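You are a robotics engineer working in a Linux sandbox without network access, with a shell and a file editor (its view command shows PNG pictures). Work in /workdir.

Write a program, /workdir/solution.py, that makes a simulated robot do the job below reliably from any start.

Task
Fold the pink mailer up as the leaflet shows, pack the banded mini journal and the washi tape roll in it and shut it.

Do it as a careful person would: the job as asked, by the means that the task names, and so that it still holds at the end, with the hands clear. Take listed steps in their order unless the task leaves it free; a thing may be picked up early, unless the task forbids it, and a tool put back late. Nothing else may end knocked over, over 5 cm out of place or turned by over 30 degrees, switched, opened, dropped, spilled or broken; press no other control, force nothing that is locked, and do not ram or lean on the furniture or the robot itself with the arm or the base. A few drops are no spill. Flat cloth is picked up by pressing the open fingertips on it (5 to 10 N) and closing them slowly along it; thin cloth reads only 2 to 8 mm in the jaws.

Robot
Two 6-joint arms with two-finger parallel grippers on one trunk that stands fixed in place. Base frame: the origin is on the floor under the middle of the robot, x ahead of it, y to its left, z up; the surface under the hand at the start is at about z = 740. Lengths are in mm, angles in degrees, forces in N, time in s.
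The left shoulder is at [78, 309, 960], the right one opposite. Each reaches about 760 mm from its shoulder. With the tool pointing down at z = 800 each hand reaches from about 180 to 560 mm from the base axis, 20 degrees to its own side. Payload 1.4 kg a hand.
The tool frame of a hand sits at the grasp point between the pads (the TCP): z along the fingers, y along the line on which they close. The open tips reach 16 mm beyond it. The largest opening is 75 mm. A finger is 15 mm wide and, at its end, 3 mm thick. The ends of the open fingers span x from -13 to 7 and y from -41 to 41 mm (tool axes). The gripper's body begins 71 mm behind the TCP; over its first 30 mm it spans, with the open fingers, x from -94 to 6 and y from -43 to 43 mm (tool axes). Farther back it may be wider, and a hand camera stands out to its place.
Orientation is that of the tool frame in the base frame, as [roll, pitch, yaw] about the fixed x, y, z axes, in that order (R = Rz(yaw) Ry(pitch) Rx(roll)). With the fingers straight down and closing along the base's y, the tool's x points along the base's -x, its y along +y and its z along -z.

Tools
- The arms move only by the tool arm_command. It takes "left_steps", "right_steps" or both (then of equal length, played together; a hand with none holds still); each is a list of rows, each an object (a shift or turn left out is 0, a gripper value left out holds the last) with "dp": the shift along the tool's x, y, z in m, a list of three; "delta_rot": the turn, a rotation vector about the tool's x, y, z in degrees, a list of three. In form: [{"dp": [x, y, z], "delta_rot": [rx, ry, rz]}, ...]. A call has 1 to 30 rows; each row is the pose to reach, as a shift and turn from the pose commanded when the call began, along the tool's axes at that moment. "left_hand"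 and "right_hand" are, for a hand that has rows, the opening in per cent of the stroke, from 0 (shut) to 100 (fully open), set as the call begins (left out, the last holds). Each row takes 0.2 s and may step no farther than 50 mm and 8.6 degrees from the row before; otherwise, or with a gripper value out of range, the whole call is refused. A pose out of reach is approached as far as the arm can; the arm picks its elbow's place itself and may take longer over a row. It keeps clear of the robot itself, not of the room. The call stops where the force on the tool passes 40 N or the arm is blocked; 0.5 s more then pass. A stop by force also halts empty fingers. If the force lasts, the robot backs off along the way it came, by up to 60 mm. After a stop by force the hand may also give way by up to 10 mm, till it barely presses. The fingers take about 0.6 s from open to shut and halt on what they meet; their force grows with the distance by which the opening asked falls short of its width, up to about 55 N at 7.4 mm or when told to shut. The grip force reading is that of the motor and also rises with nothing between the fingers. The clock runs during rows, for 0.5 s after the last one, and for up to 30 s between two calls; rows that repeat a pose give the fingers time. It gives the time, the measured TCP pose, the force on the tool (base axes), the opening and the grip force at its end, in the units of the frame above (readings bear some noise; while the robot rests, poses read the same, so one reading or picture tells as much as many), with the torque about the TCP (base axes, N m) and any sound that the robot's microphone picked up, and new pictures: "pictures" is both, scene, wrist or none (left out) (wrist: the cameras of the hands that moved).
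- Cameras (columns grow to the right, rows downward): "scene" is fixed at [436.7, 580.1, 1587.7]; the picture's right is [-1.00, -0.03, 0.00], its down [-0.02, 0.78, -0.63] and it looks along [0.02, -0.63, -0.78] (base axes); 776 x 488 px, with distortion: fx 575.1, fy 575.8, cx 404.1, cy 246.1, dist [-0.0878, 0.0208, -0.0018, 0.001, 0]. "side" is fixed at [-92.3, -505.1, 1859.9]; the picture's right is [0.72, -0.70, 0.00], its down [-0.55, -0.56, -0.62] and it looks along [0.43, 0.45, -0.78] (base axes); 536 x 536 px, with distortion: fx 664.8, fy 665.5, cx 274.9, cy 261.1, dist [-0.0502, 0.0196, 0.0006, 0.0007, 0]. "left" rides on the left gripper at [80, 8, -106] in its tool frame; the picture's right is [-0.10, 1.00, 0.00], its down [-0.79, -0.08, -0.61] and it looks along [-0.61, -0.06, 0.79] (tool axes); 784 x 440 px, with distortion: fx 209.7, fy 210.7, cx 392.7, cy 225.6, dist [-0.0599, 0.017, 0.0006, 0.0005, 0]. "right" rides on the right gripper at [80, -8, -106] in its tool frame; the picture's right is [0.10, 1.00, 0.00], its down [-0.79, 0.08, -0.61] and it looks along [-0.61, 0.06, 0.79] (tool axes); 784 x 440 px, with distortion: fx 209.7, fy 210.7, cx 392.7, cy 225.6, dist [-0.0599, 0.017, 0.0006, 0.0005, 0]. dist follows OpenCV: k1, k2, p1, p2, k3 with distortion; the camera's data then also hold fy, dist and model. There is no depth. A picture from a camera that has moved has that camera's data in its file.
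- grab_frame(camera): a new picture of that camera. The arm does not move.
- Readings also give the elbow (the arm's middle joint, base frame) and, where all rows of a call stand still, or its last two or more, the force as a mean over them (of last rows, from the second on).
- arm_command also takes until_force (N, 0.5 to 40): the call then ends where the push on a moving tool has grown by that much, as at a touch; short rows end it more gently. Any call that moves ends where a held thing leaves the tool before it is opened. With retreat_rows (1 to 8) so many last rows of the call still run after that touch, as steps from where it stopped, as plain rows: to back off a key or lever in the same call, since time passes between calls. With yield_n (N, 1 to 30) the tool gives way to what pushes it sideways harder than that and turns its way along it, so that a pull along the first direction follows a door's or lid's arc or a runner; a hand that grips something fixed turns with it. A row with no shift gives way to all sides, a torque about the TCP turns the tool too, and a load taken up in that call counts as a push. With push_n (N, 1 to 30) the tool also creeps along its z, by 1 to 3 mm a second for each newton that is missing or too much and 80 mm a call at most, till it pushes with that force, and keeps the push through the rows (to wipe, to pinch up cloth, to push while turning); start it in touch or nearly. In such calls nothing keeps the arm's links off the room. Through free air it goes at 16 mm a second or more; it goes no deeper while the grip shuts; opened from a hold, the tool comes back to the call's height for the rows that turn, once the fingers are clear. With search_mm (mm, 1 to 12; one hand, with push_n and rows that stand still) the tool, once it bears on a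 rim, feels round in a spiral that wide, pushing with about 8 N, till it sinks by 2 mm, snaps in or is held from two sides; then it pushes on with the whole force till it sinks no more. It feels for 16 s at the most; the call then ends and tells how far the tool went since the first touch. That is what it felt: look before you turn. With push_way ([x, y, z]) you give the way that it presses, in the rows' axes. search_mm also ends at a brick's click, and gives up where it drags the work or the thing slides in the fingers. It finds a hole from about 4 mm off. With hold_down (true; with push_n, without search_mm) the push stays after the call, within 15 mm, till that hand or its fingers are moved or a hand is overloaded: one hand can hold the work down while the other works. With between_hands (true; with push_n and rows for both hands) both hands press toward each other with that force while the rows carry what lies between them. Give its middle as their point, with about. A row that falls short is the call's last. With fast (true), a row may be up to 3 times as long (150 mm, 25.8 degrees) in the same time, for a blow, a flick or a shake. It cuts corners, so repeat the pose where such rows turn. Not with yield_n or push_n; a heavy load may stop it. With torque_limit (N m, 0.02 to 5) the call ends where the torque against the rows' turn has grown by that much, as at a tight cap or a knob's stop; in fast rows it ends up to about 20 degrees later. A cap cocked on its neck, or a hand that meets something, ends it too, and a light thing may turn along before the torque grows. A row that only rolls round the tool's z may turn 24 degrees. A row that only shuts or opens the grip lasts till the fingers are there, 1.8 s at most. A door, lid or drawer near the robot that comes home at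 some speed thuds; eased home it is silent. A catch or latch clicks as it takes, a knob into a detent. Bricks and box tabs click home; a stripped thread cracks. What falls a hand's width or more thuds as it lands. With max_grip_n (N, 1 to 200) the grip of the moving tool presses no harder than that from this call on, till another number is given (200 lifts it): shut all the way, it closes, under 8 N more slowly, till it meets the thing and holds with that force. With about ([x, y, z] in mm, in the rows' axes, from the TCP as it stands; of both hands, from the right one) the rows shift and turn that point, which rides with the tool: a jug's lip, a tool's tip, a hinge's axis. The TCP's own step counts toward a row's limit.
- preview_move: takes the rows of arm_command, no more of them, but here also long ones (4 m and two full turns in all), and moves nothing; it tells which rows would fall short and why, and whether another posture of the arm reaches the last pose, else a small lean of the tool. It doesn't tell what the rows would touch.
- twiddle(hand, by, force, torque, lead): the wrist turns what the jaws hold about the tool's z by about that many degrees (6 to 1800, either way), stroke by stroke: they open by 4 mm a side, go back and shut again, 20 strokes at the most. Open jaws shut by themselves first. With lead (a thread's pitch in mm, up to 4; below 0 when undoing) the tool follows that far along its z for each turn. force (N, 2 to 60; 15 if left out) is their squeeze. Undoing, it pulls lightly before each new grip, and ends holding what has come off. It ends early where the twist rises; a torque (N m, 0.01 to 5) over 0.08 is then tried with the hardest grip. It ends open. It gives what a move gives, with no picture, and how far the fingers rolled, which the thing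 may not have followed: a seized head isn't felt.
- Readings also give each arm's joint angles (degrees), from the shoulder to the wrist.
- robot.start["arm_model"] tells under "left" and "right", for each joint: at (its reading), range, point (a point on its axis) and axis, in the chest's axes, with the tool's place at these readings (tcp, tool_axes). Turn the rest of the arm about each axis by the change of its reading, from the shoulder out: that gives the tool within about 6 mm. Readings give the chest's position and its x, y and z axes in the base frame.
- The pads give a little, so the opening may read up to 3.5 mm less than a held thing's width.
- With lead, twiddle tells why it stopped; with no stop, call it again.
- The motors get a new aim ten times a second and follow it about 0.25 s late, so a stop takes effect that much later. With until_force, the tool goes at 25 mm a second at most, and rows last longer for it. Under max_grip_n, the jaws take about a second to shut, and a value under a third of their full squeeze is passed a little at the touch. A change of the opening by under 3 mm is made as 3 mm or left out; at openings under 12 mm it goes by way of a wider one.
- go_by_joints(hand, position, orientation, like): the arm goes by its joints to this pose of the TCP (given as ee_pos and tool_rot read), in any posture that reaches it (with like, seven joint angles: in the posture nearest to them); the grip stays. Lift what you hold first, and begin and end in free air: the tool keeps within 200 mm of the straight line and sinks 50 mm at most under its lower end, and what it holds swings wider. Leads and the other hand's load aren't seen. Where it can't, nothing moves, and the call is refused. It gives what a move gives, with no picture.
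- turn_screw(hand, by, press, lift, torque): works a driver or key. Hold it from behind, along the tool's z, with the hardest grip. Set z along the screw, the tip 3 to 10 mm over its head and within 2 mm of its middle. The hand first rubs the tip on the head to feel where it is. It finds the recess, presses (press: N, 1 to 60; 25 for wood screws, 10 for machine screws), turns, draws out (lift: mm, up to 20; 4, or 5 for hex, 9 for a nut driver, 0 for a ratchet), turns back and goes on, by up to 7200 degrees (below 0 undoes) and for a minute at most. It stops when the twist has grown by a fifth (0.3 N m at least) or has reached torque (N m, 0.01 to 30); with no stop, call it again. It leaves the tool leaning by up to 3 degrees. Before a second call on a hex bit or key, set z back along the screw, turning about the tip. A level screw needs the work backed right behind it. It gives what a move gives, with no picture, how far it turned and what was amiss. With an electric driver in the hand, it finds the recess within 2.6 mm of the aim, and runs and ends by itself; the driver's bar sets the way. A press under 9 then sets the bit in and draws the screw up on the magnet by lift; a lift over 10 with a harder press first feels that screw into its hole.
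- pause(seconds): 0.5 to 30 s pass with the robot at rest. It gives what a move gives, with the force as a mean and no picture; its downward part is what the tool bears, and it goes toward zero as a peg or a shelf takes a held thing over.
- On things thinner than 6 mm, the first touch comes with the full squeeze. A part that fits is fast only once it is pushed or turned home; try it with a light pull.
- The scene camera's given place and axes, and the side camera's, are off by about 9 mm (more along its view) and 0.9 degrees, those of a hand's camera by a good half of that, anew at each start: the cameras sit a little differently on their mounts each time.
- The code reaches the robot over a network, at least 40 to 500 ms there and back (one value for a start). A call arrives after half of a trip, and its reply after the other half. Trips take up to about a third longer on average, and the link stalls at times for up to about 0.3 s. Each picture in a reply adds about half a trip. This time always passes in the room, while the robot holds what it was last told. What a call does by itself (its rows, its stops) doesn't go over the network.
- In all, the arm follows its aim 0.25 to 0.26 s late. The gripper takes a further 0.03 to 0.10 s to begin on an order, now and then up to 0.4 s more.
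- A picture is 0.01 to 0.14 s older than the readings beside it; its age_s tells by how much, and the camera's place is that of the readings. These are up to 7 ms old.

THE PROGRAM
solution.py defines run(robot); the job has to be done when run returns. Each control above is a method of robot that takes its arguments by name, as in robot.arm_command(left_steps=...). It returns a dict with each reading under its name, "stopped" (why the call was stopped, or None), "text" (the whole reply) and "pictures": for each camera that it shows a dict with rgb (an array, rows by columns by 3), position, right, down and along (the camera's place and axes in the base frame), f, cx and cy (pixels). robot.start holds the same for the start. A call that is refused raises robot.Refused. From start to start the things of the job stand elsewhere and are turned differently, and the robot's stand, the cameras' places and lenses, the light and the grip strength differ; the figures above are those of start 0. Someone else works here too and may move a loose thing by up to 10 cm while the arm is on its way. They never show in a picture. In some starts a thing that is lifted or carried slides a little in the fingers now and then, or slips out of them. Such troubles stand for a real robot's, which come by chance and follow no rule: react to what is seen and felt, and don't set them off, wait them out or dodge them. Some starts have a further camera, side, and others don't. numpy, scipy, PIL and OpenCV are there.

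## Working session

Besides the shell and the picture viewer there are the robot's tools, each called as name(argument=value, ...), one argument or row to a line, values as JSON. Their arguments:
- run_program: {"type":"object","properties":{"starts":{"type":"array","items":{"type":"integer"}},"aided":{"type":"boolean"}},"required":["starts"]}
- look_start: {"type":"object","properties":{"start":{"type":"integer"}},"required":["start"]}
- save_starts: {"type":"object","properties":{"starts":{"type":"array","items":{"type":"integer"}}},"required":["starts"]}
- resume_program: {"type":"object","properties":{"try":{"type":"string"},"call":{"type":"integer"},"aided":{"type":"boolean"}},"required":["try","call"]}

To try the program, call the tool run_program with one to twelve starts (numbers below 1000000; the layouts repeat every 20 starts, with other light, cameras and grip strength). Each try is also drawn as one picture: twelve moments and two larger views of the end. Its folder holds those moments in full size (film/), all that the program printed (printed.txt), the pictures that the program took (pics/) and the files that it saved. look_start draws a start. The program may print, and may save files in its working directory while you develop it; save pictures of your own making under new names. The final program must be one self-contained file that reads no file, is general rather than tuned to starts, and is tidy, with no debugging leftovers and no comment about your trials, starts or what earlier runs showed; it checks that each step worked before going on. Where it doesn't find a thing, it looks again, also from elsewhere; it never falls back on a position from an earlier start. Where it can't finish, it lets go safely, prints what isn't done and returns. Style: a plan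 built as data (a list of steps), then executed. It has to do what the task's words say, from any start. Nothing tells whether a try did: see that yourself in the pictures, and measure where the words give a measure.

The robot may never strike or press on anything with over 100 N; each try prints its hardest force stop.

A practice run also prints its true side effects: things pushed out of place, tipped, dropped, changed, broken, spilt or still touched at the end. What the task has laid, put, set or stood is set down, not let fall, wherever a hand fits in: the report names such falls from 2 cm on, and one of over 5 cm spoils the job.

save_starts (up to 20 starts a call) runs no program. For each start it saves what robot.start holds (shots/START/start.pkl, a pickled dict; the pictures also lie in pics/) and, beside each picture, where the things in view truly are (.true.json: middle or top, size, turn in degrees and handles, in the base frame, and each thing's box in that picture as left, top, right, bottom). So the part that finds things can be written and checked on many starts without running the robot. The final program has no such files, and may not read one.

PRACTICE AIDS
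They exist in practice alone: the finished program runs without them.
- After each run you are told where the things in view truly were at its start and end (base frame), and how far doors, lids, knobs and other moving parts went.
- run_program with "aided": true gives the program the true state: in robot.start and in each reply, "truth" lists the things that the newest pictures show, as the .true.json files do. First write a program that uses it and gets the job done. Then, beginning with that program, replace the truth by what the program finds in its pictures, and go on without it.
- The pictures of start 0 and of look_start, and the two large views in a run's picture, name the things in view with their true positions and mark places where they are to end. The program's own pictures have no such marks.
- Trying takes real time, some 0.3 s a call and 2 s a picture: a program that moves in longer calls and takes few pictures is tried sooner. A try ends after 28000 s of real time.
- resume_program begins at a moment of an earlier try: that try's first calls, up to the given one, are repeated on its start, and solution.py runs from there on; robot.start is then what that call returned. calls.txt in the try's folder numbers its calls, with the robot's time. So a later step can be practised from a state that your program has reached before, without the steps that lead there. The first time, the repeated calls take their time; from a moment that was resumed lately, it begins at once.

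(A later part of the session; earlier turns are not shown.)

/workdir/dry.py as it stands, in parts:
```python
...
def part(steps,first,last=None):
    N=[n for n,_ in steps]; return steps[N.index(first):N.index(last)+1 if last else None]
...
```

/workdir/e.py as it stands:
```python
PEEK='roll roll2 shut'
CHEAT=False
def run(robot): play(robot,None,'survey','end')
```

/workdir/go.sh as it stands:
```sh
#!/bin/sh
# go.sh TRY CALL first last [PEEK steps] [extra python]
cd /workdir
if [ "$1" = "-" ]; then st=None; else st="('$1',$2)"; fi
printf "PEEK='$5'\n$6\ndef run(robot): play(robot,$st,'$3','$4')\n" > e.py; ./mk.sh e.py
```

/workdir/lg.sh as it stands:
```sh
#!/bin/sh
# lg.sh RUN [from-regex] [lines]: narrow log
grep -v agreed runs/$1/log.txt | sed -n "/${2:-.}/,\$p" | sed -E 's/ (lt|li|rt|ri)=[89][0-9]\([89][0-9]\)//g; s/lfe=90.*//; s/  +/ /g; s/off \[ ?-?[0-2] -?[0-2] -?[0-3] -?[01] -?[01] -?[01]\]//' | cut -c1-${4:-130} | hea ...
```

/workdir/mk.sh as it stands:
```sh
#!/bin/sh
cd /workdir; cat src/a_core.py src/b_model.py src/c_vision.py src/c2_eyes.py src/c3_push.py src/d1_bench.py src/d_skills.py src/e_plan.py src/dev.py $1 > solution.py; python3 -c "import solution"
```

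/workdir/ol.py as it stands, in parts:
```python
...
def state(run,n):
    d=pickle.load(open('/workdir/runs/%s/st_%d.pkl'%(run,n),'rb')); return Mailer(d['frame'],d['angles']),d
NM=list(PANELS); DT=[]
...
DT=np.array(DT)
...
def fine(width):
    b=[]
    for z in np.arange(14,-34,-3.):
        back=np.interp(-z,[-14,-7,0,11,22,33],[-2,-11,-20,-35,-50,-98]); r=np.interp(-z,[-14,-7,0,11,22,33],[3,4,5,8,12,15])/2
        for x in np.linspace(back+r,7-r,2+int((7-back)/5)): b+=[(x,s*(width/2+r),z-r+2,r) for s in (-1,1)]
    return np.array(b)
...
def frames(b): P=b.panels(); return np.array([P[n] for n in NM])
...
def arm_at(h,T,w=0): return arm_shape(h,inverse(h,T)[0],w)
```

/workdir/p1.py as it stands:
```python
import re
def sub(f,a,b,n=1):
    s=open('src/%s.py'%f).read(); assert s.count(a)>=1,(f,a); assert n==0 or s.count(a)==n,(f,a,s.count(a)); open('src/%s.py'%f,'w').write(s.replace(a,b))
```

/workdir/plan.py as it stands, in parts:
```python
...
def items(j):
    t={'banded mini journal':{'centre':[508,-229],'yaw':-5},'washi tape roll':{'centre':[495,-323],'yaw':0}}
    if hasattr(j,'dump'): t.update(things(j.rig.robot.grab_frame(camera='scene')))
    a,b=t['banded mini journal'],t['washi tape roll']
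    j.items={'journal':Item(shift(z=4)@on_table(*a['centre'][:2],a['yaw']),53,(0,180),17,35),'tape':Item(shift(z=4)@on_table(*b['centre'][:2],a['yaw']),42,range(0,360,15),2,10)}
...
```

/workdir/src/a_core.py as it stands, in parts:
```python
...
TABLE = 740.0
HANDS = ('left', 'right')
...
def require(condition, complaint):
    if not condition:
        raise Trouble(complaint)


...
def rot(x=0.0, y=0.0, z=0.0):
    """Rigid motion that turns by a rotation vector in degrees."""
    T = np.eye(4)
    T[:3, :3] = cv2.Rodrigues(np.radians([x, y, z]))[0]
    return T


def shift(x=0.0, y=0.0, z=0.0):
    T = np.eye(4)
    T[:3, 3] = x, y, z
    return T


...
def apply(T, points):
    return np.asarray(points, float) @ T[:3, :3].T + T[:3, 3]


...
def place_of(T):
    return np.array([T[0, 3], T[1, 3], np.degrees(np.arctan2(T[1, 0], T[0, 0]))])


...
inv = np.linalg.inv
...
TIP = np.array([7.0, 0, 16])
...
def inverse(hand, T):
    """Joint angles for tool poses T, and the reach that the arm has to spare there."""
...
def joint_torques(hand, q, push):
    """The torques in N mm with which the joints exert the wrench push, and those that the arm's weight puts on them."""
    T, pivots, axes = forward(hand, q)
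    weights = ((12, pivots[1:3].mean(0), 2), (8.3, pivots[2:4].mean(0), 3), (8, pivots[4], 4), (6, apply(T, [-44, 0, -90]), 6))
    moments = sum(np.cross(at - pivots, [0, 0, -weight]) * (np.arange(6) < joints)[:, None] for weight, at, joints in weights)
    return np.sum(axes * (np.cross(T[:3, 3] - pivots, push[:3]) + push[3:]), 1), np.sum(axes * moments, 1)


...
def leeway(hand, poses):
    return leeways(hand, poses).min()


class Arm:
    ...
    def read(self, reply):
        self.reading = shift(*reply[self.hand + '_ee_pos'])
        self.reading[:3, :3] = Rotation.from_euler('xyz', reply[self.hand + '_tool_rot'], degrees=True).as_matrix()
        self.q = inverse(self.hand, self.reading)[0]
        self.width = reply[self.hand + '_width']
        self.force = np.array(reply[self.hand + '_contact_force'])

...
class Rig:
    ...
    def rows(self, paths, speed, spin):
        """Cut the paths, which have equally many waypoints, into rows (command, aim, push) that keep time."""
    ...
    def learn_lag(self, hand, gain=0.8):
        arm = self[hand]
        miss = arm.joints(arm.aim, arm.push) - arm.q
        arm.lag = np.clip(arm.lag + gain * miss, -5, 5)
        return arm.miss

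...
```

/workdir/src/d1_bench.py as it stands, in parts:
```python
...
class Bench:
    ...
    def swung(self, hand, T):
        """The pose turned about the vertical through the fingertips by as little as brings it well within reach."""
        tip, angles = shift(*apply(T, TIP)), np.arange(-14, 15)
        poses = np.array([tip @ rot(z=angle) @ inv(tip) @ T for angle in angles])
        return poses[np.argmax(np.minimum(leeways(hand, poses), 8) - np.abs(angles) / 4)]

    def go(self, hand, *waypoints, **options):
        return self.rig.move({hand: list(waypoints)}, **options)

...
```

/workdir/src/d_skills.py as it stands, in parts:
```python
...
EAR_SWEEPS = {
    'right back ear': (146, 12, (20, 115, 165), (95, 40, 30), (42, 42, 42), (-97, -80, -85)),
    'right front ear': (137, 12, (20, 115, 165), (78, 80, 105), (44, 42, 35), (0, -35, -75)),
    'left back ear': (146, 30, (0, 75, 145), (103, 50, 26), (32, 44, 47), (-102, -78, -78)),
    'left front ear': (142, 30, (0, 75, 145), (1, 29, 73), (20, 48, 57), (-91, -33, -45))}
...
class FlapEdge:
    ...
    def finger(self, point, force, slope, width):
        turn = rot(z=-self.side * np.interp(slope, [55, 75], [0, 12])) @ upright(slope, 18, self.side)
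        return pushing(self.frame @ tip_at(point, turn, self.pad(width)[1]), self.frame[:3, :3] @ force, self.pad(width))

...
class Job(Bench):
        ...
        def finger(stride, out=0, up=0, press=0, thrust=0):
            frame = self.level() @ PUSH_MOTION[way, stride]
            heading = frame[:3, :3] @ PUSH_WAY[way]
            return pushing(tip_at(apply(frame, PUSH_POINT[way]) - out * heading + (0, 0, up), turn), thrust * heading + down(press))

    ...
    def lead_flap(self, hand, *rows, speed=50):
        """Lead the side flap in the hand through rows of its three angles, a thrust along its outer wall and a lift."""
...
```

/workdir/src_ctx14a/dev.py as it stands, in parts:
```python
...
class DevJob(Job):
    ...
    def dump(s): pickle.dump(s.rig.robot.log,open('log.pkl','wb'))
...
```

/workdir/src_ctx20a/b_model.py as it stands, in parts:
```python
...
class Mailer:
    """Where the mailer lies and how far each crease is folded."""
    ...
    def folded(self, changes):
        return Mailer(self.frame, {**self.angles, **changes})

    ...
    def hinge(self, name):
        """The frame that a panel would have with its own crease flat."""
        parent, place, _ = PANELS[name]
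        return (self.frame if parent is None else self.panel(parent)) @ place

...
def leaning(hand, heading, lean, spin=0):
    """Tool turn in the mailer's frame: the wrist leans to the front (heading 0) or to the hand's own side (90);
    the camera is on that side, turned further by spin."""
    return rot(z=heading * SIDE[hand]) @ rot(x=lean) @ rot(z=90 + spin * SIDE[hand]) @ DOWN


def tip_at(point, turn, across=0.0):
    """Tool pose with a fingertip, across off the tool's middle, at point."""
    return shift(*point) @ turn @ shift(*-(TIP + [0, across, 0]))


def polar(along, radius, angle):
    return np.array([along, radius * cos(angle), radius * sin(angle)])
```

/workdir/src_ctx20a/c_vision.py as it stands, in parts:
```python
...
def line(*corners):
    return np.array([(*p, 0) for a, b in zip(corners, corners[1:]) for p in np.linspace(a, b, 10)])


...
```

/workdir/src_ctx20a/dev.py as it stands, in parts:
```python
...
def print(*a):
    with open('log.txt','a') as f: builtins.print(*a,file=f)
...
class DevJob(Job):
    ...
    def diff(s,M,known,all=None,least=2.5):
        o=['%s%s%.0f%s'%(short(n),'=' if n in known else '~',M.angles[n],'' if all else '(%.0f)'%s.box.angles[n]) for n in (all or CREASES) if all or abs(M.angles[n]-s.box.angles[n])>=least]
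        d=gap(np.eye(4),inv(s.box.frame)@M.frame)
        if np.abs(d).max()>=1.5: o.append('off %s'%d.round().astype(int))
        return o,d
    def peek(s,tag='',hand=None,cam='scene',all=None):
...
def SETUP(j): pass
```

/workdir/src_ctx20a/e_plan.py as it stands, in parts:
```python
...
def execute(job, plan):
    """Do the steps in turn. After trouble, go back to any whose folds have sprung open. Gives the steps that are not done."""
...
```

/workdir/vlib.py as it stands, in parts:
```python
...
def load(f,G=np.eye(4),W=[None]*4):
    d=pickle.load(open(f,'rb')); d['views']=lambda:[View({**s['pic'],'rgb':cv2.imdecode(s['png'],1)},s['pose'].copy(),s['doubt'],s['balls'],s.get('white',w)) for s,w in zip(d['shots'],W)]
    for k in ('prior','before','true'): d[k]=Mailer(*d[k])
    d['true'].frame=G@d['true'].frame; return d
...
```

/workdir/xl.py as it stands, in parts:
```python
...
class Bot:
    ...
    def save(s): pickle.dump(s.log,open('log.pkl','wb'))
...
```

```bash
cd /workdir && grep -H "poked.*rbe=1" runs/1[0-3][0-9]_*/log.txt | cut -c6-170 | tail -8; cat > t9.py <<'E'
exec(open('ol.py').read())
import pickle
d=pickle.load(open('runs/137_start58/look_0194.pkl','rb')); T=Mailer(*d['true']); print({k:round(v) for k,v in T.angles.items() if abs(v)>2})
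b,st=state('137_start58',174); b=T
hand,wall='right','back'; s,t,name=1,1,'right back ear'
goal,height,angles,*turns=EAR_SWEEPS[name]
for angle in (20,60,85,110,136,146):
    C=b.hinge(name); point=apply(C,polar(-s*t*height,33,angle)-polar(0,5,angle+90)); z0=point[2]; point[2]=max(point[2],TABLE+12)
    turn=rot(z=place_of(b.frame)[2])@leaning(hand,*[np.interp(angle,angles,row) for row in turns]); P=tip_at(point,turn)@shift(x=4)
    f=fine(0); f[:,:3]=apply(P,f[:,:3]); c=np.vstack([f,arm_at(hand,P)]); F=frames(b.folded({name:angle}))
    o=[]
    for k,n in enumerate(NM):
        L=apply(inv(F[k]),c[:,:3]); cc=np.clip(np.round(L[:,:2]+200),0,399).astype(int); dd=np.hypot(DT[k][cc[:,1],cc[:,0]],L[:,2])-1.5-c[:,3]
        if dd.min()<12: o.append('%s %.0f at %s'%(n,dd.min(),L[dd.argmin()].round()))
    print(angle,apply(inv(b.frame),point).round(),o)
E
python3 t9.py
```

```text
{'front': 76, 'back': 68, 'left front ear': -8, 'left back ear': -7, 'left top': 44, 'left inner': 14, 'right front ear': -3, 'right back ear': -5}
20 [118.  50.  15.] ['right back ear -1 at [-31.  48.  -4.]', 'right outer 10 at [-53.  32.  13.]']
60 [106.  32.  22.] ['right back ear -0 at [-13.  35.  -3.]']
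85 [93. 26. 25.] ['right back ear 0 at [-13.  36.  -3.]']
110 [78. 25. 25.] ['right back ear 1 at [-13.  36.  -4.]']
136 [65. 31. 22.] ['right back ear 2 at [-13.  36.  -5.]']
146 [60. 35. 21.] ['right back ear 2 at [-15.  30.  -5.]']
```

```bash
cd /workdir && cat > t9.py <<'E'
from p1 import sub
sub('d_skills','''            self.go(hand, finger(angle, force=1.5), speed=60)
            self.rig.learn_lag(hand, 0.6)
        self.peek('poked', hand)  #dev
''','''            self.go(hand, finger(angle, force=1.5), speed=60)
            self.peek('ear %d' % angle, hand, 'scene side' if 'side' in self.eyes.fixed else 'scene', all=[wall, name])  #dev
            self.rig.learn_lag(hand, 0.6)
''')
sub('d_skills','''        self.lead_flap(hand, (0, 26, 24, 0, -4), (0, 30, 24, 6, -4), (0, 40, 22, 10, -4), speed=40)
        self.lead_flap(hand, *[(0, top, inner, 10, -4) for top, inner in ((52, 18), (64, 14), (76, 11), (88, 8), (94, 6))])
''','''        def stays_down(press, *rows):
            self.lead_flap(hand, *[(0, *row, -press) for row in rows], speed=45)
            self.peek('break %d' % rows[-1][0], hand)  #dev
            return (apply(self.rig[hand].pose, TIP) - apply(self.rig[hand].aim, TIP))[2] < 10

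        stages = [(26, 24, 0)], [(30, 24, 6), (40, 22, 10)], [(52, 18, 10), (64, 14, 10)], [(76, 11, 10), (88, 8, 10), (94, 6, 10)]
        require(any(all(stays_down(press, *rows) for rows in stages) for press in (4, 7, 10)), 'the %s outer wall rose from the table' % hand)
''')
E
python3 t9.py; ./go.sh 137_start58 174 rbe rbe "rbe" "CHEAT=False"
```

```text
(no output)
```

resume_program(
  try="137_start58",
  call=174,
  aided=true,
)

```text
start 58: the program ran to its end; ended at 374 s after 53 calls; force stops 0; side effects: mailer is still touched; mailer front is still touched; picture: runs/138_start58/film.png
truly, at the start (base frame, mm): pink mailer middle [335.0, 160.0, 741.0], turned -117.0 degrees; banded mini journal middle [419.0, -138.0, 752.0], turned 116.0 degrees; pink mailer inside top [338.0, 158.0, 743.0], turned -117.0 degrees; washi tape roll middle [507.0, -102.0, 752.0], turned -68.0 degrees; pink mailer right inner wall middle [252.0, -1.0, 741.0], turned to -0.0 degrees (shut 90.0, open 0.0); pink mailer right wall top middle [266.0, 27.0, 741.0], turned to -0.0 degrees (shut 90.0, open 0.0); pink mailer right outer wall middle [281.0, 55.0, 741.0], turned to -0.0 degrees (shut 90.0, open 0.0); pink mailer right back ear middle [356.0, 28.0, 741.0], turned to 0.0 degrees (shut 90.0, open 0.0); pink mailer right front ear middle [215.0, 101.0, 741.0], turned to -0.0 degrees (shut 90.0, open 0.0); pink mailer front wall middle [264.0, 196.0, 741.0], turned to 0.0 degrees (shut 90.0, open 0.0); pink mailer right lid wing middle [432.0, -1.0, 741.0], turned to 0.0 degrees (shut 90.0, open 0.0); pink mailer left front ear middle [314.0, 291.0, 741.0], turned to -0.0 degrees (shut 90.0, open 0.0); pink mailer back wall middle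 [406.0, 123.0, 741.0], turned to -0.0 degrees (shut 90.0, open 0.0); pink mailer left outer wall middle [389.0, 264.0, 741.0], turned to -0.0 degrees (shut 90.0, open 0.0); order board middle [456.0, -123.0, 742.0], turned 112.0 degrees; pink mailer left wall top middle [404.0, 293.0, 741.0], turned to -0.0 degrees (shut 90.0, open 0.0)
truly, at the end (base frame, mm): pink mailer middle [380.0, 202.0, 741.0], turned -89.0 degrees; banded mini journal middle [419.0, -138.0, 752.0], turned 116.0 degrees; pink mailer inside top [384.0, 202.0, 743.0], turned -89.0 degrees; washi tape roll middle [507.0, -102.0, 752.0], turned -68.0 degrees; pink mailer front wall middle [322.0, 201.0, 769.0], turned to 77.0 degrees (shut 90.0, open 0.0); pink mailer right wall top middle [383.0, 52.0, 742.0], turned to 0.5 degrees (shut 90.0, open 0.0); pink mailer right inner wall middle [384.0, 21.0, 742.0], turned to 0.3 degrees (shut 90.0, open 0.0); pink mailer right outer wall middle [383.0, 85.0, 741.0], turned to 0.0 degrees (shut 90.0, open 0.0); pink mailer right back ear middle [427.0, 117.0, 776.0], turned to 87.8 degrees (shut 90.0, open 0.0); pink mailer left front ear middle [316.0, 308.0, 768.0], turned to -7.5 degrees (shut 90.0, open 0.0); pink mailer left outer wall middle [377.0, 320.0, 742.0], turned to 0.1 degrees (shut 90.0, open 0.0); pink mailer back wall middle [445.0, 204.0, 767.0], turned to 61.2 degrees (shut 90.0, open 0.0); pink mailer right front ear middle [324.0, 93.0, 768.0], turned to -2.7 degrees (shut 90.0, open 0.0); pink mailer right lid wing middle [486.0, 107.0, 836.0], turned to 0.0 degrees (shut 90.0, open 0.0); pink mailer left back ear middle [444.0, 311.0, 765.0], turned to -6.1 degrees (shut 90.0, open 0.0); pink mailer left wall top middle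 [376.0, 351.0, 744.0], turned to 44.1 degrees (shut 90.0, open 0.0)
truly, parts that move: pink mailer right inner wall turns from 90 (shut) to 0 (open) degrees: -0 at the start, -0 to 0.4 on the way, 0.3 at the end; pink mailer right wall top turns from 90 (shut) to 0 (open) degrees: -0 at the start, -0 to 0.6 on the way, 0.5 at the end; pink mailer right outer wall turns from 90 (shut) to 0 (open) degrees: -0 at the start, -0 to 1 on the way, 0 at the end; pink mailer right back ear turns from 90 (shut) to 0 (open) degrees: 0 at the start, -18.6 to 146.8 on the way, 87.8 at the end; pink mailer right front ear turns from 90 (shut) to 0 (open) degrees: -0 at the start, -16 to 6.4 on the way, -2.7 at the end; pink mailer front wall turns from 90 (shut) to 0 (open) degrees: 0 at the start, 0 to 142.9 on the way, 77 at the end; pink mailer right lid wing turns from 90 (shut) to 0 (open) degrees: 0 at the start, -1.5 to 0.1 on the way, 0 at the end; pink mailer left front ear turns from 90 (shut) to 0 (open) degrees: -0 at the start, -18.8 to -0 on the way, -7.5 at the end
done [] 0 cheats 0 clicks 67s
```

```bash
cd /workdir && ./lg.sh 138_start58 . 20 150
```

```text
 180 look 6 li lt=44(49) li=14(8) 
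 185 look 2 front lt=44(49) 
 189 pinned front=77(85) lt=44(49) li=14(10)  | err [1.4 1.7 2.4] F [-4. -4.7 22.4] w 0.0
 194 look 6 front off [ 1 -4 -2 0 0 0] 
 200 ear 0 back=71 rbe=16 off [ 1 -4 -2 -1 0 0] | err [-3.5 6.8 13.1] F [ 3.3 -1.5 2.8] w 0.0
 203 ear 20 back=68 rbe=14 off [ 1 -4 -2 -1 0 0] | err [11.6 -6.4 -9.9] F [4.6 2.6 0.4] w 0.0
 206 ear 40 back=72 rbe=35 off [ 1 -4 -2 -1 0 0] | err [ 6.7 -14. -11.9] F [ 3.2 0. -0.1] w 0.0
 209 ear 60 back=49 rbe=77  | err [-11.6 -11.7 0.7] F [ 1.7 -1. 0.1] w 0.0
 212 ear 85 back=45 rbe=83  | err [-3. 1.3 -0.6] F [-1. 1.7 -2.1] w 0.0
 215 ear 110 back=45 rbe=107  | err [0.5 3.8 1.7] F [ 0.2 -0.4 -1. ] w 0.0
 218 ear 136 back=55 rbe=138  | err [-6.9 17.2 24.8] F [ 4.1 -1.4 -0.4] w 0.0
 221 ear 146 back=58 rbe=147  | err [-4.4 11. 14.9] F [ 3.6 -4.1 1.7] w 0.0
 227 look 3 front 
MARK 227 rbe t=372 [382 209 -88 0 0 0] front=79 back=60 lfe=-9 lbe=-7 lt=48 li=10 rfe=-3 rbe=88
```

```bash
cd /workdir; cat > t9.py <<'E'
exec(open('ol.py').read())
import pickle
d=pickle.load(open('runs/137_start58/look_0194.pkl','rb')); b=Mailer(*d['true'])
class B(Bench):
    def __init__(s): pass
for hand,wall in (('right','back'),('right','front')):
  s,t,name=1,1 if wall=='back' else -1,'right %s ear'%wall
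  goal,height,angles,*turns=EAR_SWEEPS[name]
  for angle in (-30,0,20,40,60,85,110,goal-10,goal):
    C=b.hinge(name); point=apply(C,polar(-s*t*height,33 if angle>-30 else 45,angle)-polar(0,5,angle+90)); point[2]=max(point[2],TABLE+12)
    turn=rot(z=place_of(b.frame)[2])@leaning(hand,*[np.interp(angle,angles,row) for row in turns]); P=B().swung(hand,tip_at(point,turn)@shift(x=4))
    print(angle,inverse(hand,P)[0],round(leeway(hand,[P])))
E
python3 t9.py
```

```text
-30 [30.1 71.8 52.8 35.  52.5 38.4] 15
0 [31.5 66.9 62.9 28.7 53.  40.1] 23
20 [32.2 64.2 67.8 26.  53.2 40.9] 28
40 [34.1 55.7 85.2  9.1 59.2 51.9] 46
60 [37.1 50.3 96.3 -2.8 67.2 62. ] 38
85 [ 41.9  46.6 103.6 -11.1  79.3  73.3] 32
110 [ 47.2  45.8 104.7 -12.5  92.4  83.6] 29
136 [ 49.8  47.8 101.4 -10.4  98.9  92.1] 26
146 [ 50.4  48.8  99.9  -9.5 100.6  95.1] 23
-30 [ 53.   35.3 122.5 -18.8  72.5 -19.1] 23
0 [ 50.8  37.4 117.9 -15.8  71.1 -20.8] 30
20 [ 49.6  38.  115.6 -13.8  70.3 -21.8] 34
40 [ 48.1  39.6 111.1 -10.   69.2 -16.1] 38
60 [ 47.2  41.7 106.3  -6.4  68.6 -10. ] 38
85 [ 46.9  44.5 100.4  -2.5  68.3  -1.7] 36
110 [47.3 47.  95.6  0.3 68.4  7.2] 33
127 [47.  50.7 87.9  8.2 65.6 12.3] 33
137 [46.8 53.7 81.9 14.6 63.7 14.8] 33
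```

```bash
cd /workdir && cat > t9.py <<'E'
from p1 import sub
sub('a_core','''            for hand, part in rows.items():
                self[hand].command, self[hand].aim, self[hand].push = part[first:first + 30][-1]
''','''            for hand, part in rows.items():
                self[hand].command, self[hand].aim, self[hand].push = part[first:first + 30][-1]
                TRACE.append((hand, self.robot.n, [inverse(hand, r[0])[0] for r in part[first:first + 30]], self[hand].q, self[hand].push, self[hand].miss, self[hand].lag.copy(), self.reply['stopped']))  #dev
''')
sub('dev',"PEEK=''; CHEAT=True","PEEK=''; CHEAT=True; TRACE=[]")
sub('dev',"        SETUP(j); left=execute(j,plan); t=j.rig.robot.truth\n","        SETUP(j); left=execute(j,plan); t=j.rig.robot.truth; pickle.dump(TRACE,open('trace.pkl','wb'))\n")
E
python3 t9.py; ./go.sh - 0 survey rfe "" "CHEAT=False"
```

```text
(no output)
```

run_program(
  starts=[58,56,60],
  aided=true,
)

```text
start 58: the program ran to its end; ended at 403 s after 227 calls; force stops 0; side effects: mailer is still touched; mailer front is still touched; picture: runs/139_start58/film.png
truly, at the start (base frame, mm): pink mailer middle [335.0, 160.0, 741.0], turned -117.0 degrees; banded mini journal middle [419.0, -138.0, 752.0], turned 116.0 degrees; pink mailer inside top [338.0, 158.0, 743.0], turned -117.0 degrees; washi tape roll middle [507.0, -102.0, 752.0], turned -68.0 degrees; pink mailer right inner wall middle [252.0, -1.0, 741.0], turned to -0.0 degrees (shut 90.0, open 0.0); pink mailer right wall top middle [266.0, 27.0, 741.0], turned to -0.0 degrees (shut 90.0, open 0.0); pink mailer right outer wall middle [281.0, 55.0, 741.0], turned to -0.0 degrees (shut 90.0, open 0.0); pink mailer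 right back ear middle [356.0, 28.0, 741.0], turned to 0.0 degrees (shut 90.0, open 0.0); pink mailer right front ear middle [215.0, 101.0, 741.0], turned to -0.0 degrees (shut 90.0, open 0.0); pink mailer front wall middle [264.0, 196.0, 741.0], turned to 0.0 degrees (shut 90.0, open 0.0); pink mailer right lid wing middle [432.0, -1.0, 741.0], turned to 0.0 degrees (shut 90.0, open 0.0); pink mailer left front ear middle [314.0, 291.0, 741.0], turned to -0.0 degrees (shut 90.0, open 0.0); pink mailer back wall middle [406.0, 123.0, 741.0], turned to -0.0 degrees (shut 90.0, open 0.0); pink mailer left outer wall middle [389.0, 264.0, 741.0], turned to -0.0 degrees (shut 90.0, open 0.0); order board middle [456.0, -123.0, 742.0], turned 112.0 degrees; pink mailer left wall top middle [404.0, 293.0, 741.0], turned to -0.0 degrees (shut 90.0, open 0.0)
truly, at the end (base frame, mm): pink mailer middle [377.0, 200.0, 741.0], turned -90.0 degrees; pink mailer front wall middle [319.0, 200.0, 769.0], turned to 76.1 degrees (shut 90.0, open 0.0); pink mailer right wall top middle [377.0, 50.0, 742.0], turned to 0.3 degrees (shut 90.0, open 0.0); pink mailer right inner wall middle [377.0, 18.0, 743.0], turned to 0.2 degrees (shut 90.0, open 0.0); pink mailer right front ear middle [340.0, 112.0, 774.0], turned to 82.4 degrees (shut 90.0, open 0.0); pink mailer right outer wall middle [377.0, 82.0, 742.0], turned to 0.8 degrees (shut 90.0, open 0.0); pink mailer left front ear middle [316.0, 307.0, 767.0], turned to -7.9 degrees (shut 90.0, open 0.0); pink mailer left outer wall middle [377.0, 317.0, 742.0], turned to 0.1 degrees (shut 90.0, open 0.0); pink mailer back wall middle [441.0, 200.0, 768.0], turned to 64.3 degrees (shut 90.0, open 0.0); pink mailer right back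 ear middle [420.0, 116.0, 776.0], turned to 93.6 degrees (shut 90.0, open 0.0); pink mailer left back ear middle [443.0, 307.0, 765.0], turned to -7.3 degrees (shut 90.0, open 0.0); pink mailer left wall top middle [377.0, 349.0, 744.0], turned to 43.3 degrees (shut 90.0, open 0.0); pink mailer left inner wall middle [377.0, 367.0, 770.0], turned to 12.8 degrees (shut 90.0, open 0.0); pink mailer right lid wing middle [476.0, 102.0, 839.0], turned to 0.1 degrees (shut 90.0, open 0.0); pink mailer lid middle [476.0, 200.0, 838.0], turned to -1.1 degrees (shut 90.0, open 0.0); pink mailer left lid wing middle [476.0, 298.0, 839.0], turned to -0.0 degrees (shut 90.0, open 0.0)
truly, parts that move: pink mailer right inner wall turns from 90 (shut) to 0 (open) degrees: -0 at the start, -0 to 0.2 on the way, 0.2 at the end; pink mailer right wall top turns from 90 (shut) to 0 (open) degrees: -0 at the start, -0 to 0.4 on the way, 0.3 at the end; pink mailer right outer wall turns from 90 (shut) to 0 (open) degrees: -0 at the start, -0.1 to 1 on the way, 0.8 at the end; pink mailer right back ear turns from 90 (shut) to 0 (open) degrees: 0 at the start, -19.1 to 156.5 on the way, 93.6 at the end; pink mailer right front ear turns from 90 (shut) to 0 (open) degrees: -0 at the start, -16.3 to 138.3 on the way, 82.4 at the end; pink mailer front wall turns from 90 (shut) to 0 (open) degrees: 0 at the start, 0 to 143.1 on the way, 76.1 at the end; pink mailer right lid wing turns from 90 (shut) to 0 (open) degrees: 0 at the start, -1.4 to 0.2 on the way, 0.1 at the end; pink mailer left front ear turns from 90 (shut) to 0 (open) degrees: -0 at the start, -19.1 to -0 on the way, -7.9 at the end
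done [] 0 cheats 0 clicks 356s

start 56: the program ran to its end; ended at 396 s after 252 calls; force stops 0; side effects: mailer is still touched; picture: runs/139_start56/film.png
truly, at the start (base frame, mm): pink mailer middle [428.0, 204.0, 742.0], turned -94.0 degrees; banded mini journal middle [411.0, -140.0, 752.0], turned -138.0 degrees; pink mailer inside top [432.0, 203.0, 743.0], turned -94.0 degrees; washi tape roll middle [353.0, -65.0, 752.0], turned 38.0 degrees; order board middle [386.0, -109.0, 742.0], turned -142.0 degrees; pink mailer right inner wall middle [416.0, 23.0, 742.0], turned to 0.0 degrees (shut 90.0, open 0.0); pink mailer right wall top middle [418.0, 54.0, 742.0], turned to 0.0 degrees (shut 90.0, open 0.0); pink mailer right front ear middle [342.0, 101.0, 742.0], turned to -0.0 degrees (shut 90.0, open 0.0); pink mailer right outer wall middle [420.0, 86.0, 742.0], turned to -0.0 degrees (shut 90.0, open 0.0); pink mailer right back ear middle [500.0, 91.0, 742.0], turned to -0.0 degrees (shut 90.0, open 0.0); pink mailer left front ear middle [355.0, 316.0, 742.0], turned to -0.0 degrees (shut 90.0, open 0.0); pink mailer left inner wall middle [439.0, 385.0, 742.0], turned to 0.0 degrees (shut 90.0, open 0.0); pink mailer left wall top middle [437.0, 353.0, 742.0], turned to 0.0 degrees (shut 90.0, open 0.0); pink mailer front wall middle [348.0, 209.0, 742.0], turned to 0.0 degrees (shut 90.0, open 0.0); pink mailer left outer wall middle [435.0, 321.0, 742.0], turned to -0.0 degrees (shut 90.0, open 0.0); pink mailer right lid wing middle [581.0, 96.0, 742.0], turned to -0.0 degrees (shut 90.0, open 0.0)
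truly, at the end (base frame, mm): pink mailer middle [379.0, 214.0, 741.0], turned -88.0 degrees; banded mini journal middle [411.0, -140.0, 752.0], turned -138.0 degrees; pink mailer inside top [383.0, 214.0, 743.0], turned -88.0 degrees; washi tape roll middle [353.0, -65.0, 752.0], turned 38.0 degrees; pink mailer front wall middle [321.0, 212.0, 769.0], turned to 75.8 degrees (shut 90.0, open 0.0); pink mailer right wall top middle [385.0, 64.0, 742.0], turned to 0.5 degrees (shut 90.0, open 0.0); pink mailer right inner wall middle [387.0, 33.0, 742.0], turned to 0.3 degrees (shut 90.0, open 0.0); pink mailer right front ear middle [346.0, 124.0, 774.0], turned to 81.8 degrees (shut 90.0, open 0.0); pink mailer right outer wall middle [384.0, 97.0, 742.0], turned to 0.3 degrees (shut 90.0, open 0.0); pink mailer left front ear middle [314.0, 319.0, 768.0], turned to -6.0 degrees (shut 90.0, open 0.0); pink mailer left outer wall middle [374.0, 331.0, 742.0], turned to 0.1 degrees (shut 90.0, open 0.0); pink mailer back wall middle [440.0, 216.0, 769.0], turned to 71.4 degrees (shut 90.0, open 0.0); pink mailer right back ear middle [422.0, 129.0, 775.0], turned to 86.1 degrees (shut 90.0, open 0.0); pink mailer left back ear middle [438.0, 324.0, 767.0], turned to -7.0 degrees (shut 90.0, open 0.0); pink mailer left wall top middle [373.0, 363.0, 744.0], turned to 45.1 degrees (shut 90.0, open 0.0); pink mailer left inner wall middle [372.0, 380.0, 770.0], turned to 12.7 degrees (shut 90.0, open 0.0)
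truly, parts that move: pink mailer right inner wall turns from 90 (shut) to 0 (open) degrees: 0 at the start, 0 to 0.4 on the way, 0.3 at the end; pink mailer right wall top turns from 90 (shut) to 0 (open) degrees: 0 at the start, 0 to 0.6 on the way, 0.5 at the end; pink mailer right front ear turns from 90 (shut) to 0 (open) degrees: -0 at the start, -15.7 to 137.2 on the way, 81.8 at the end; pink mailer right outer wall turns from 90 (shut) to 0 (open) degrees: -0 at the start, -0 to 1 on the way, 0.3 at the end; pink mailer right back ear turns from 90 (shut) to 0 (open) degrees: -0 at the start, -18.9 to 144.3 on the way, 86.1 at the end; pink mailer left front ear turns from 90 (shut) to 0 (open) degrees: -0 at the start, -17.4 to -0 on the way, -6 at the end; pink mailer left inner wall turns from 90 (shut) to 0 (open) degrees: 0 at the start, 0 to 32.9 on the way, 12.7 at the end; pink mailer left wall top turns from 90 (shut) to 0 (open) degrees: 0 at the start, 0 to 88.8 on the way, 45.1 at the end
done [] 0 cheats 0 clicks 376s

start 60: the program ran to its end; ended at 363 s after 226 calls; force stops 0; side effects: mailer is still touched; picture: runs/139_start60/film.png
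truly, at the start (base frame, mm): pink mailer middle [390.0, 70.0, 741.0], turned -108.0 degrees; banded mini journal middle [508.0, -229.0, 752.0], turned -5.0 degrees; pink mailer inside top [394.0, 69.0, 743.0], turned -108.0 degrees; washi tape roll middle [495.0, -323.0, 752.0], turned 171.0 degrees; pink mailer front wall middle [314.0, 95.0, 741.0], turned to 0.0 degrees (shut 90.0, open 0.0); pink mailer right front ear middle [281.0, -7.0, 741.0], turned to -0.0 degrees (shut 90.0, open 0.0); pink mailer right outer wall middle [353.0, -42.0, 741.0], turned to -0.0 degrees (shut 90.0, open 0.0); pink mailer left front ear middle [349.0, 197.0, 741.0], turned to -0.0 degrees (shut 90.0, open 0.0); pink mailer right wall top middle [343.0, -72.0, 741.0], turned to -0.0 degrees (shut 90.0, open 0.0); pink mailer right inner wall middle [333.0, -102.0, 741.0], turned to -0.0 degrees (shut 90.0, open 0.0); pink mailer left outer wall middle [427.0, 181.0, 741.0], turned to -0.0 degrees (shut 90.0, open 0.0); pink mailer back wall middle [467.0, 45.0, 741.0], turned to -0.0 degrees (shut 90.0, open 0.0); pink mailer right back ear middle [431.0, -57.0, 741.0], turned to 0.0 degrees (shut 90.0, open 0.0); pink mailer left wall top middle [437.0, 212.0, 741.0], turned to -0.0 degrees (shut 90.0, open 0.0); pink mailer left back ear middle [499.0, 147.0, 741.0], turned to 0.0 degrees (shut 90.0, open 0.0); pink mailer left inner wall middle [447.0, 242.0, 741.0], turned to -0.0 degrees (shut 90.0, open 0.0)
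truly, at the end (base frame, mm): pink mailer middle [390.0, 205.0, 741.0], turned -88.0 degrees; banded mini journal middle [508.0, -229.0, 752.0], turned -5.0 degrees; pink mailer inside top [394.0, 205.0, 743.0], turned -88.0 degrees; washi tape roll middle [495.0, -323.0, 752.0], turned 171.0 degrees; pink mailer front wall middle [332.0, 203.0, 769.0], turned to 76.2 degrees (shut 90.0, open 0.0); pink mailer right wall top middle [396.0, 56.0, 742.0], turned to 0.5 degrees (shut 90.0, open 0.0); pink mailer right inner wall middle [398.0, 24.0, 743.0], turned to 0.4 degrees (shut 90.0, open 0.0); pink mailer right front ear middle [357.0, 115.0, 774.0], turned to 79.9 degrees (shut 90.0, open 0.0); pink mailer right outer wall middle [395.0, 88.0, 742.0], turned to 0.3 degrees (shut 90.0, open 0.0); pink mailer left front ear middle [325.0, 310.0, 768.0], turned to -6.8 degrees (shut 90.0, open 0.0); pink mailer back wall middle [451.0, 208.0, 769.0], turned to 71.6 degrees (shut 90.0, open 0.0); pink mailer left outer wall middle [385.0, 323.0, 742.0], turned to 0.2 degrees (shut 90.0, open 0.0); pink mailer right back ear middle [433.0, 120.0, 775.0], turned to 85.7 degrees (shut 90.0, open 0.0); pink mailer left back ear middle [448.0, 315.0, 767.0], turned to -6.6 degrees (shut 90.0, open 0.0); pink mailer left wall top middle [384.0, 354.0, 744.0], turned to 44.1 degrees (shut 90.0, open 0.0); pink mailer right lid wing middle [480.0, 111.0, 844.0], turned to 1.0 degrees (shut 90.0, open 0.0)
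truly, parts that move: pink mailer front wall turns from 90 (shut) to 0 (open) degrees: 0 at the start, 0 to 142.7 on the way, 76.2 at the end; pink mailer right front ear turns from 90 (shut) to 0 (open) degrees: -0 at the start, -16.2 to 134.3 on the way, 79.9 at the end; pink mailer right outer wall turns from 90 (shut) to 0 (open) degrees: -0 at the start, -0.1 to 1 on the way, 0.3 at the end; pink mailer left front ear turns from 90 (shut) to 0 (open) degrees: -0 at the start, -18.2 to -0 on the way, -6.8 at the end; pink mailer right wall top turns from 90 (shut) to 0 (open) degrees: -0 at the start, -0 to 0.7 on the way, 0.5 at the end; pink mailer right inner wall turns from 90 (shut) to 0 (open) degrees: -0 at the start, -0 to 0.5 on the way, 0.4 at the end; pink mailer left outer wall turns from 90 (shut) to 0 (open) degrees: -0 at the start, -4.8 to 14.5 on the way, 0.2 at the end; pink mailer back wall turns from 90 (shut) to 0 (open) degrees: -0 at the start, -0.5 to 143.8 on the way, 71.6 at the end
done [] 0 cheats 0 clicks 331s
```

```bash
cd /workdir && cat > f1.py <<'E'
exec(open('ol.py').read())
import sys
from PIL import Image, ImageDraw
runs=['139_start58','139_start56','139_start60']
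im=Image.new('RGB',(1500,900),'white'); D=ImageDraw.Draw(im)
for r,run in enumerate(runs):
    tr=pickle.load(open('runs/%s/trace.pkl'%run,'rb'))
    for hi,hand in enumerate(HANDS):
        rows=[t for t in tr if t[0]==hand]; data=[]
        for k in range(1,len(rows)):
            _,n,cmd,q,push,miss,lag,st=rows[k]
            if push.any() or st or n>135 and hand=='left': continue
            path=np.array([rows[k-1][2][-1]]+cmd); 
            # signed run of the last monotone stretch
            run_=np.zeros(6)
            for j in range(6):
                d=np.diff(path[:,j]); d=d[np.abs(d)>1e-3]
                if len(d)==0: continue
                i=len(d)-1
                while i>0 and d[i-1]*d[-1]>0: i-=1
                run_[j]=d[i:].sum()
            data.append((run_,cmd[-1]-q,joint_torques(hand,q,np.zeros(6))[1],n))
        R=np.array([d[0] for d in data]); E=np.array([d[1] for d in data]); W=np.array([d[2] for d in data])
        o=[]
        for j in range(6):
            m=np.abs(R[:,j])>6; A=np.c_[np.sign(R[m,j]),np.ones(m.sum())]; x=np.linalg.lstsq(A,E[m,j],rcond=None)[0]
            o.append('%.2f%+.2f(%.2f)'%(x[0],x[1],(E[m,j]-A@x).std()))
            x0,y0=125+250*j,75+150*(2*r+hi); D.rectangle((x0-120,y0-70,x0+120,y0+70),outline='gray'); D.line((x0-120,y0,x0+120,y0),fill='gray')
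            for a,e in zip(R[:,j],E[:,j]):
                if a: X=x0+np.sign(a)*min(115,30*np.log1p(abs(a))); Y=y0-e*22; D.ellipse((X-2,Y-2,X+2,Y+2),fill='blue')
        print(run[4:],hand,' '.join(o))
im.save('v/f1.png')
E
python3 f1.py
```

```text
start58 left 0.15+0.03(0.18) 0.37-0.03(0.37) 0.34-0.04(0.29) 0.39-0.01(0.32) 0.33-0.04(0.26) 0.19+0.00(0.19)
start58 right 0.20+0.02(0.18) 0.39+0.09(0.21) 0.14+0.06(0.30) 0.25-0.06(0.59) 0.55-0.12(0.96) 0.85+0.11(1.60)
start56 left 0.20-0.03(0.10) 0.39-0.33(0.26) 0.36+0.04(0.38) 0.34+0.01(0.45) 0.30+0.02(0.18) 0.21+0.07(0.16)
start56 right 0.24-0.00(0.23) 0.34-0.06(0.23) 0.18+0.00(0.25) 0.29-0.06(0.48) 0.42-0.10(0.81) 0.68+0.01(1.40)
start60 left 0.06+0.02(0.17) 0.24-0.07(0.33) 0.31-0.06(0.29) 0.30-0.12(0.44) 0.24+0.02(0.28) 0.08-0.06(0.26)
start60 right 0.18-0.06(0.14) 0.36+0.06(0.17) 0.14-0.05(0.18) 0.30-0.03(0.38) 0.40-0.22(0.74) 0.74-0.18(1.48)
```

View /workdir/v/f1.png

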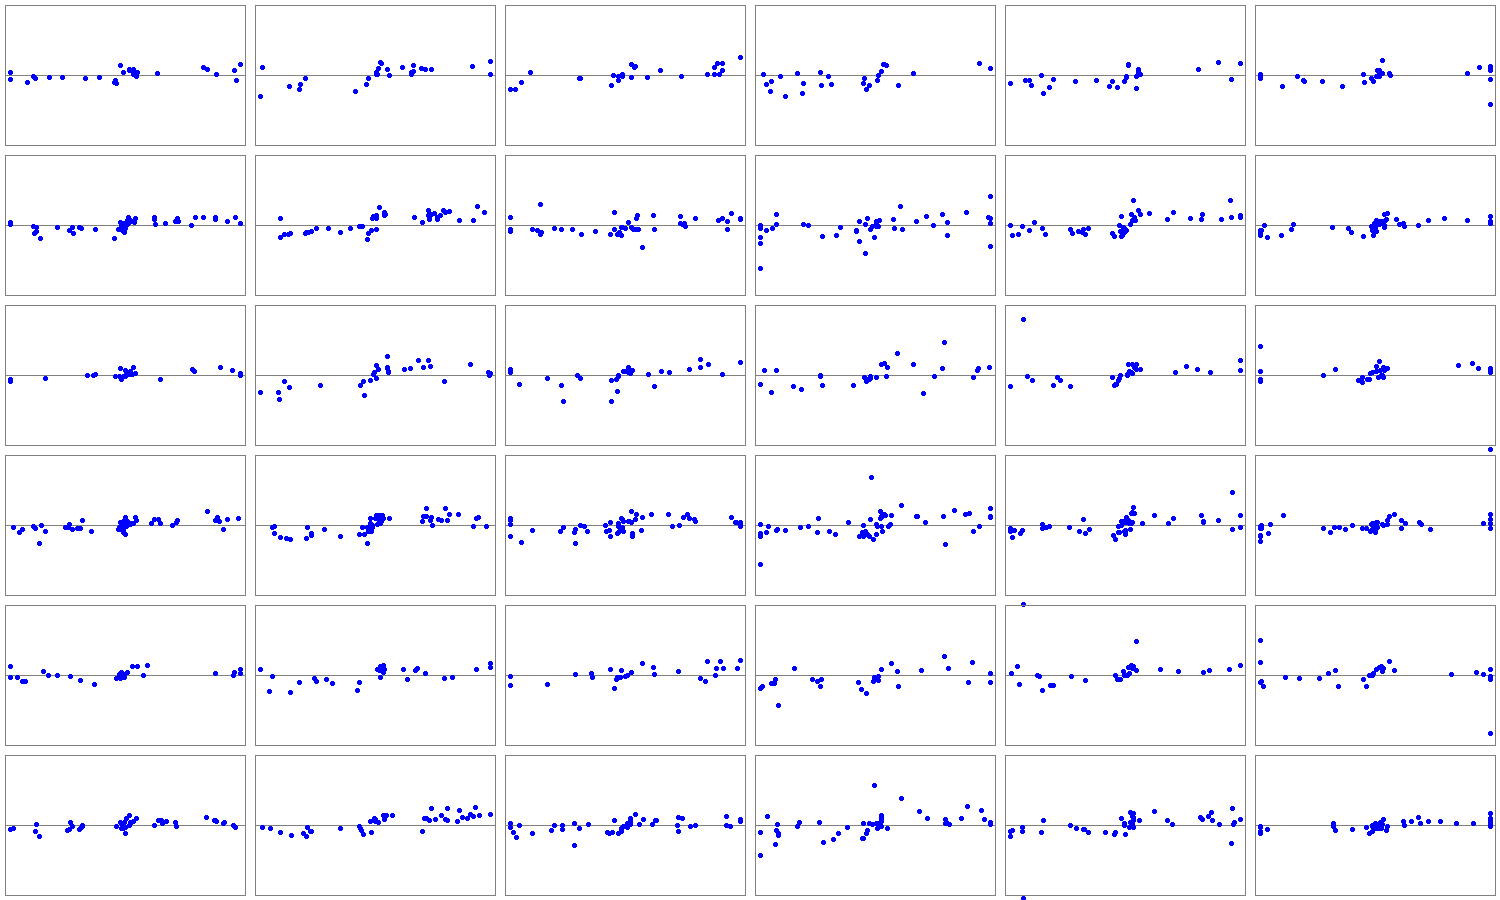

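```bash
cd /workdir && for s in 58 56 60; do grep " ear " runs/139_start$s/log.txt | sed -E 's/.* ear ([0-9]+).*err \[(.*)\] F.*/\1 \2/' | awk '{printf "%s:(%.0f %.0f %.0f) ",$1,$2,$3,$4; if(NR%8==0) print ""}'; grep " break " runs/139_start$s/log.txt | sed -E 's/.* break ([0-9]+).*err \[(.*)\] F.*/\1 \2/' | awk '{printf "b%s:(%.0f %.0f %.0f) ",$1,$2,$3,$4}'; echo; done; cat > t9.py <<'E'
exec(open('ol.py').read())
import pickle
d=pickle.load(open('runs/137_start58/look_0194.pkl','rb')); b=Mailer(*d['true'])
class B(Bench):
    def __init__(s): pass
hand,wall='right','back'; s,t,name=1,1,'right back ear'
goal,height,angles,*turns=EAR_SWEEPS[name]
for angle,rad in ((-30,45),(-15,39),(0,33),(20,33),(40,33),(60,33)):
    C=b.hinge(name); point=apply(C,polar(-s*t*height,rad,angle)-polar(0,5,angle+90)); z0=point[2]; point[2]=max(point[2],TABLE+12)
    turn=rot(z=place_of(b.frame)[2])@leaning(hand,*[np.interp(angle,angles,row) for row in turns]); P=B().swung(hand,tip_at(point,turn)@shift(x=4))
    f=fine(0); f[:,:3]=apply(P,f[:,:3]); c=np.vstack([f,arm_at(hand,P)]); F=frames(b.folded({name:max(angle,-5)}))
    o=[]
    for k,n in enumerate(NM):
        L=apply(inv(F[k]),c[:,:3]); cc=np.clip(np.round(L[:,:2]+200),0,399).astype(int); dd=np.hypot(DT[k][cc[:,1],cc[:,0]],L[:,2])-1.5-c[:,3]
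        if dd.min()<12: o.append('%s %.0f at %s tool %s'%(n,dd.min(),L[dd.argmin()].round(),apply(inv(P),c[dd.argmin(),:3]).round()))
    print(angle,round(z0-TABLE),apply(inv(b.frame),point).round(),o, 'tool z in ear',(inv(F[NM.index(name)])@P)[:3,2].round(2)*10)
E
python3 t9.py
```

```text
0:(-2 14 11) 20:(6 7 -8) 40:(-2 -16 -9) 60:(1 -13 -8) 85:(-1 -7 -4) 110:(3 3 -2) 136:(-7 10 20) 146:(-6 10 14) 
0:(-6 5 6) 20:(-7 -2 4) 40:(-3 1 1) 60:(-2 -1 -0) 85:(4 -2 -3) 110:(4 -1 -2) 127:(3 -2 -2) 137:(1 -1 -3) 
b26:(4 1 -8) b40:(1 1 -6) b64:(-3 1 -6) b94:(-6 -0 -4) 
0:(2 -7 -4) 20:(-0 -2 -4) 40:(0 2 -1) 60:(0 2 -1) 85:(-2 -0 3) 110:(-1 1 1) 136:(-3 3 10) 146:(3 1 1) 
0:(-3 4 4) 20:(-4 -4 1) 40:(-2 -0 2) 60:(-1 1 0) 85:(1 -0 -1) 110:(3 -1 -1) 127:(1 -2 -2) 137:(2 -1 -2) 
b26:(2 -2 -7) b40:(1 -0 -6) b64:(-2 -1 -6) b94:(-4 -1 -5) 
0:(4 -5 -5) 20:(1 -4 -5) 40:(0 1 -4) 60:(-0 2 -0) 85:(0 1 2) 110:(-0 1 3) 136:(-4 3 12) 146:(1 1 1) 
0:(-3 3 4) 20:(-6 -2 3) 40:(-3 -2 1) 60:(-1 -1 0) 85:(2 1 -2) 110:(2 -0 -2) 127:(2 -1 -2) 137:(3 -1 -3) 
b26:(3 2 -6) b40:(3 1 -1) b64:(0 0 -4) b94:(-3 2 -4) 
-30 3 [121.  81.  12.] ['right back ear 8 at [-43.  53. -12.] tool [  3.   4. -12.]'] tool z in ear [ 7.1 -6.4 -2.8]
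-15 7 [121.  70.  12.] ['right back ear -2 at [-36.  50.  -2.] tool [ 4.  3. -8.]'] tool z in ear [ 7.1 -6.4 -2.8]
0 11 [118.  61.  12.] ['right back ear -4 at [-24.  47.   0.] tool [ 4. -3. -2.]', 'right outer 9 at [-58.  32.  11.] tool [ 6. -2. 14.]'] tool z in ear [ 7.1 -6.7 -2.2]
20 15 [118.  50.  15.] ['right back ear -1 at [-31.  48.  -4.] tool [ 4.  3. -8.]', 'right outer 10 at [-53.  32.  13.] tool [-0. -2. 14.]'] tool z in ear [ 7.1 -7.   0.2]
40 19 [113.  40.  19.] ['right back ear -1 at [-13.  35.  -2.] tool [ 6.  2. 14.]'] tool z in ear [ 6.6 -7.3  1.6]
60 22 [106.  32.  22.] ['right back ear -0 at [-13.  35.  -3.] tool [ 6.  1. 14.]'] tool z in ear [ 6.1 -7.2  3.2]
```

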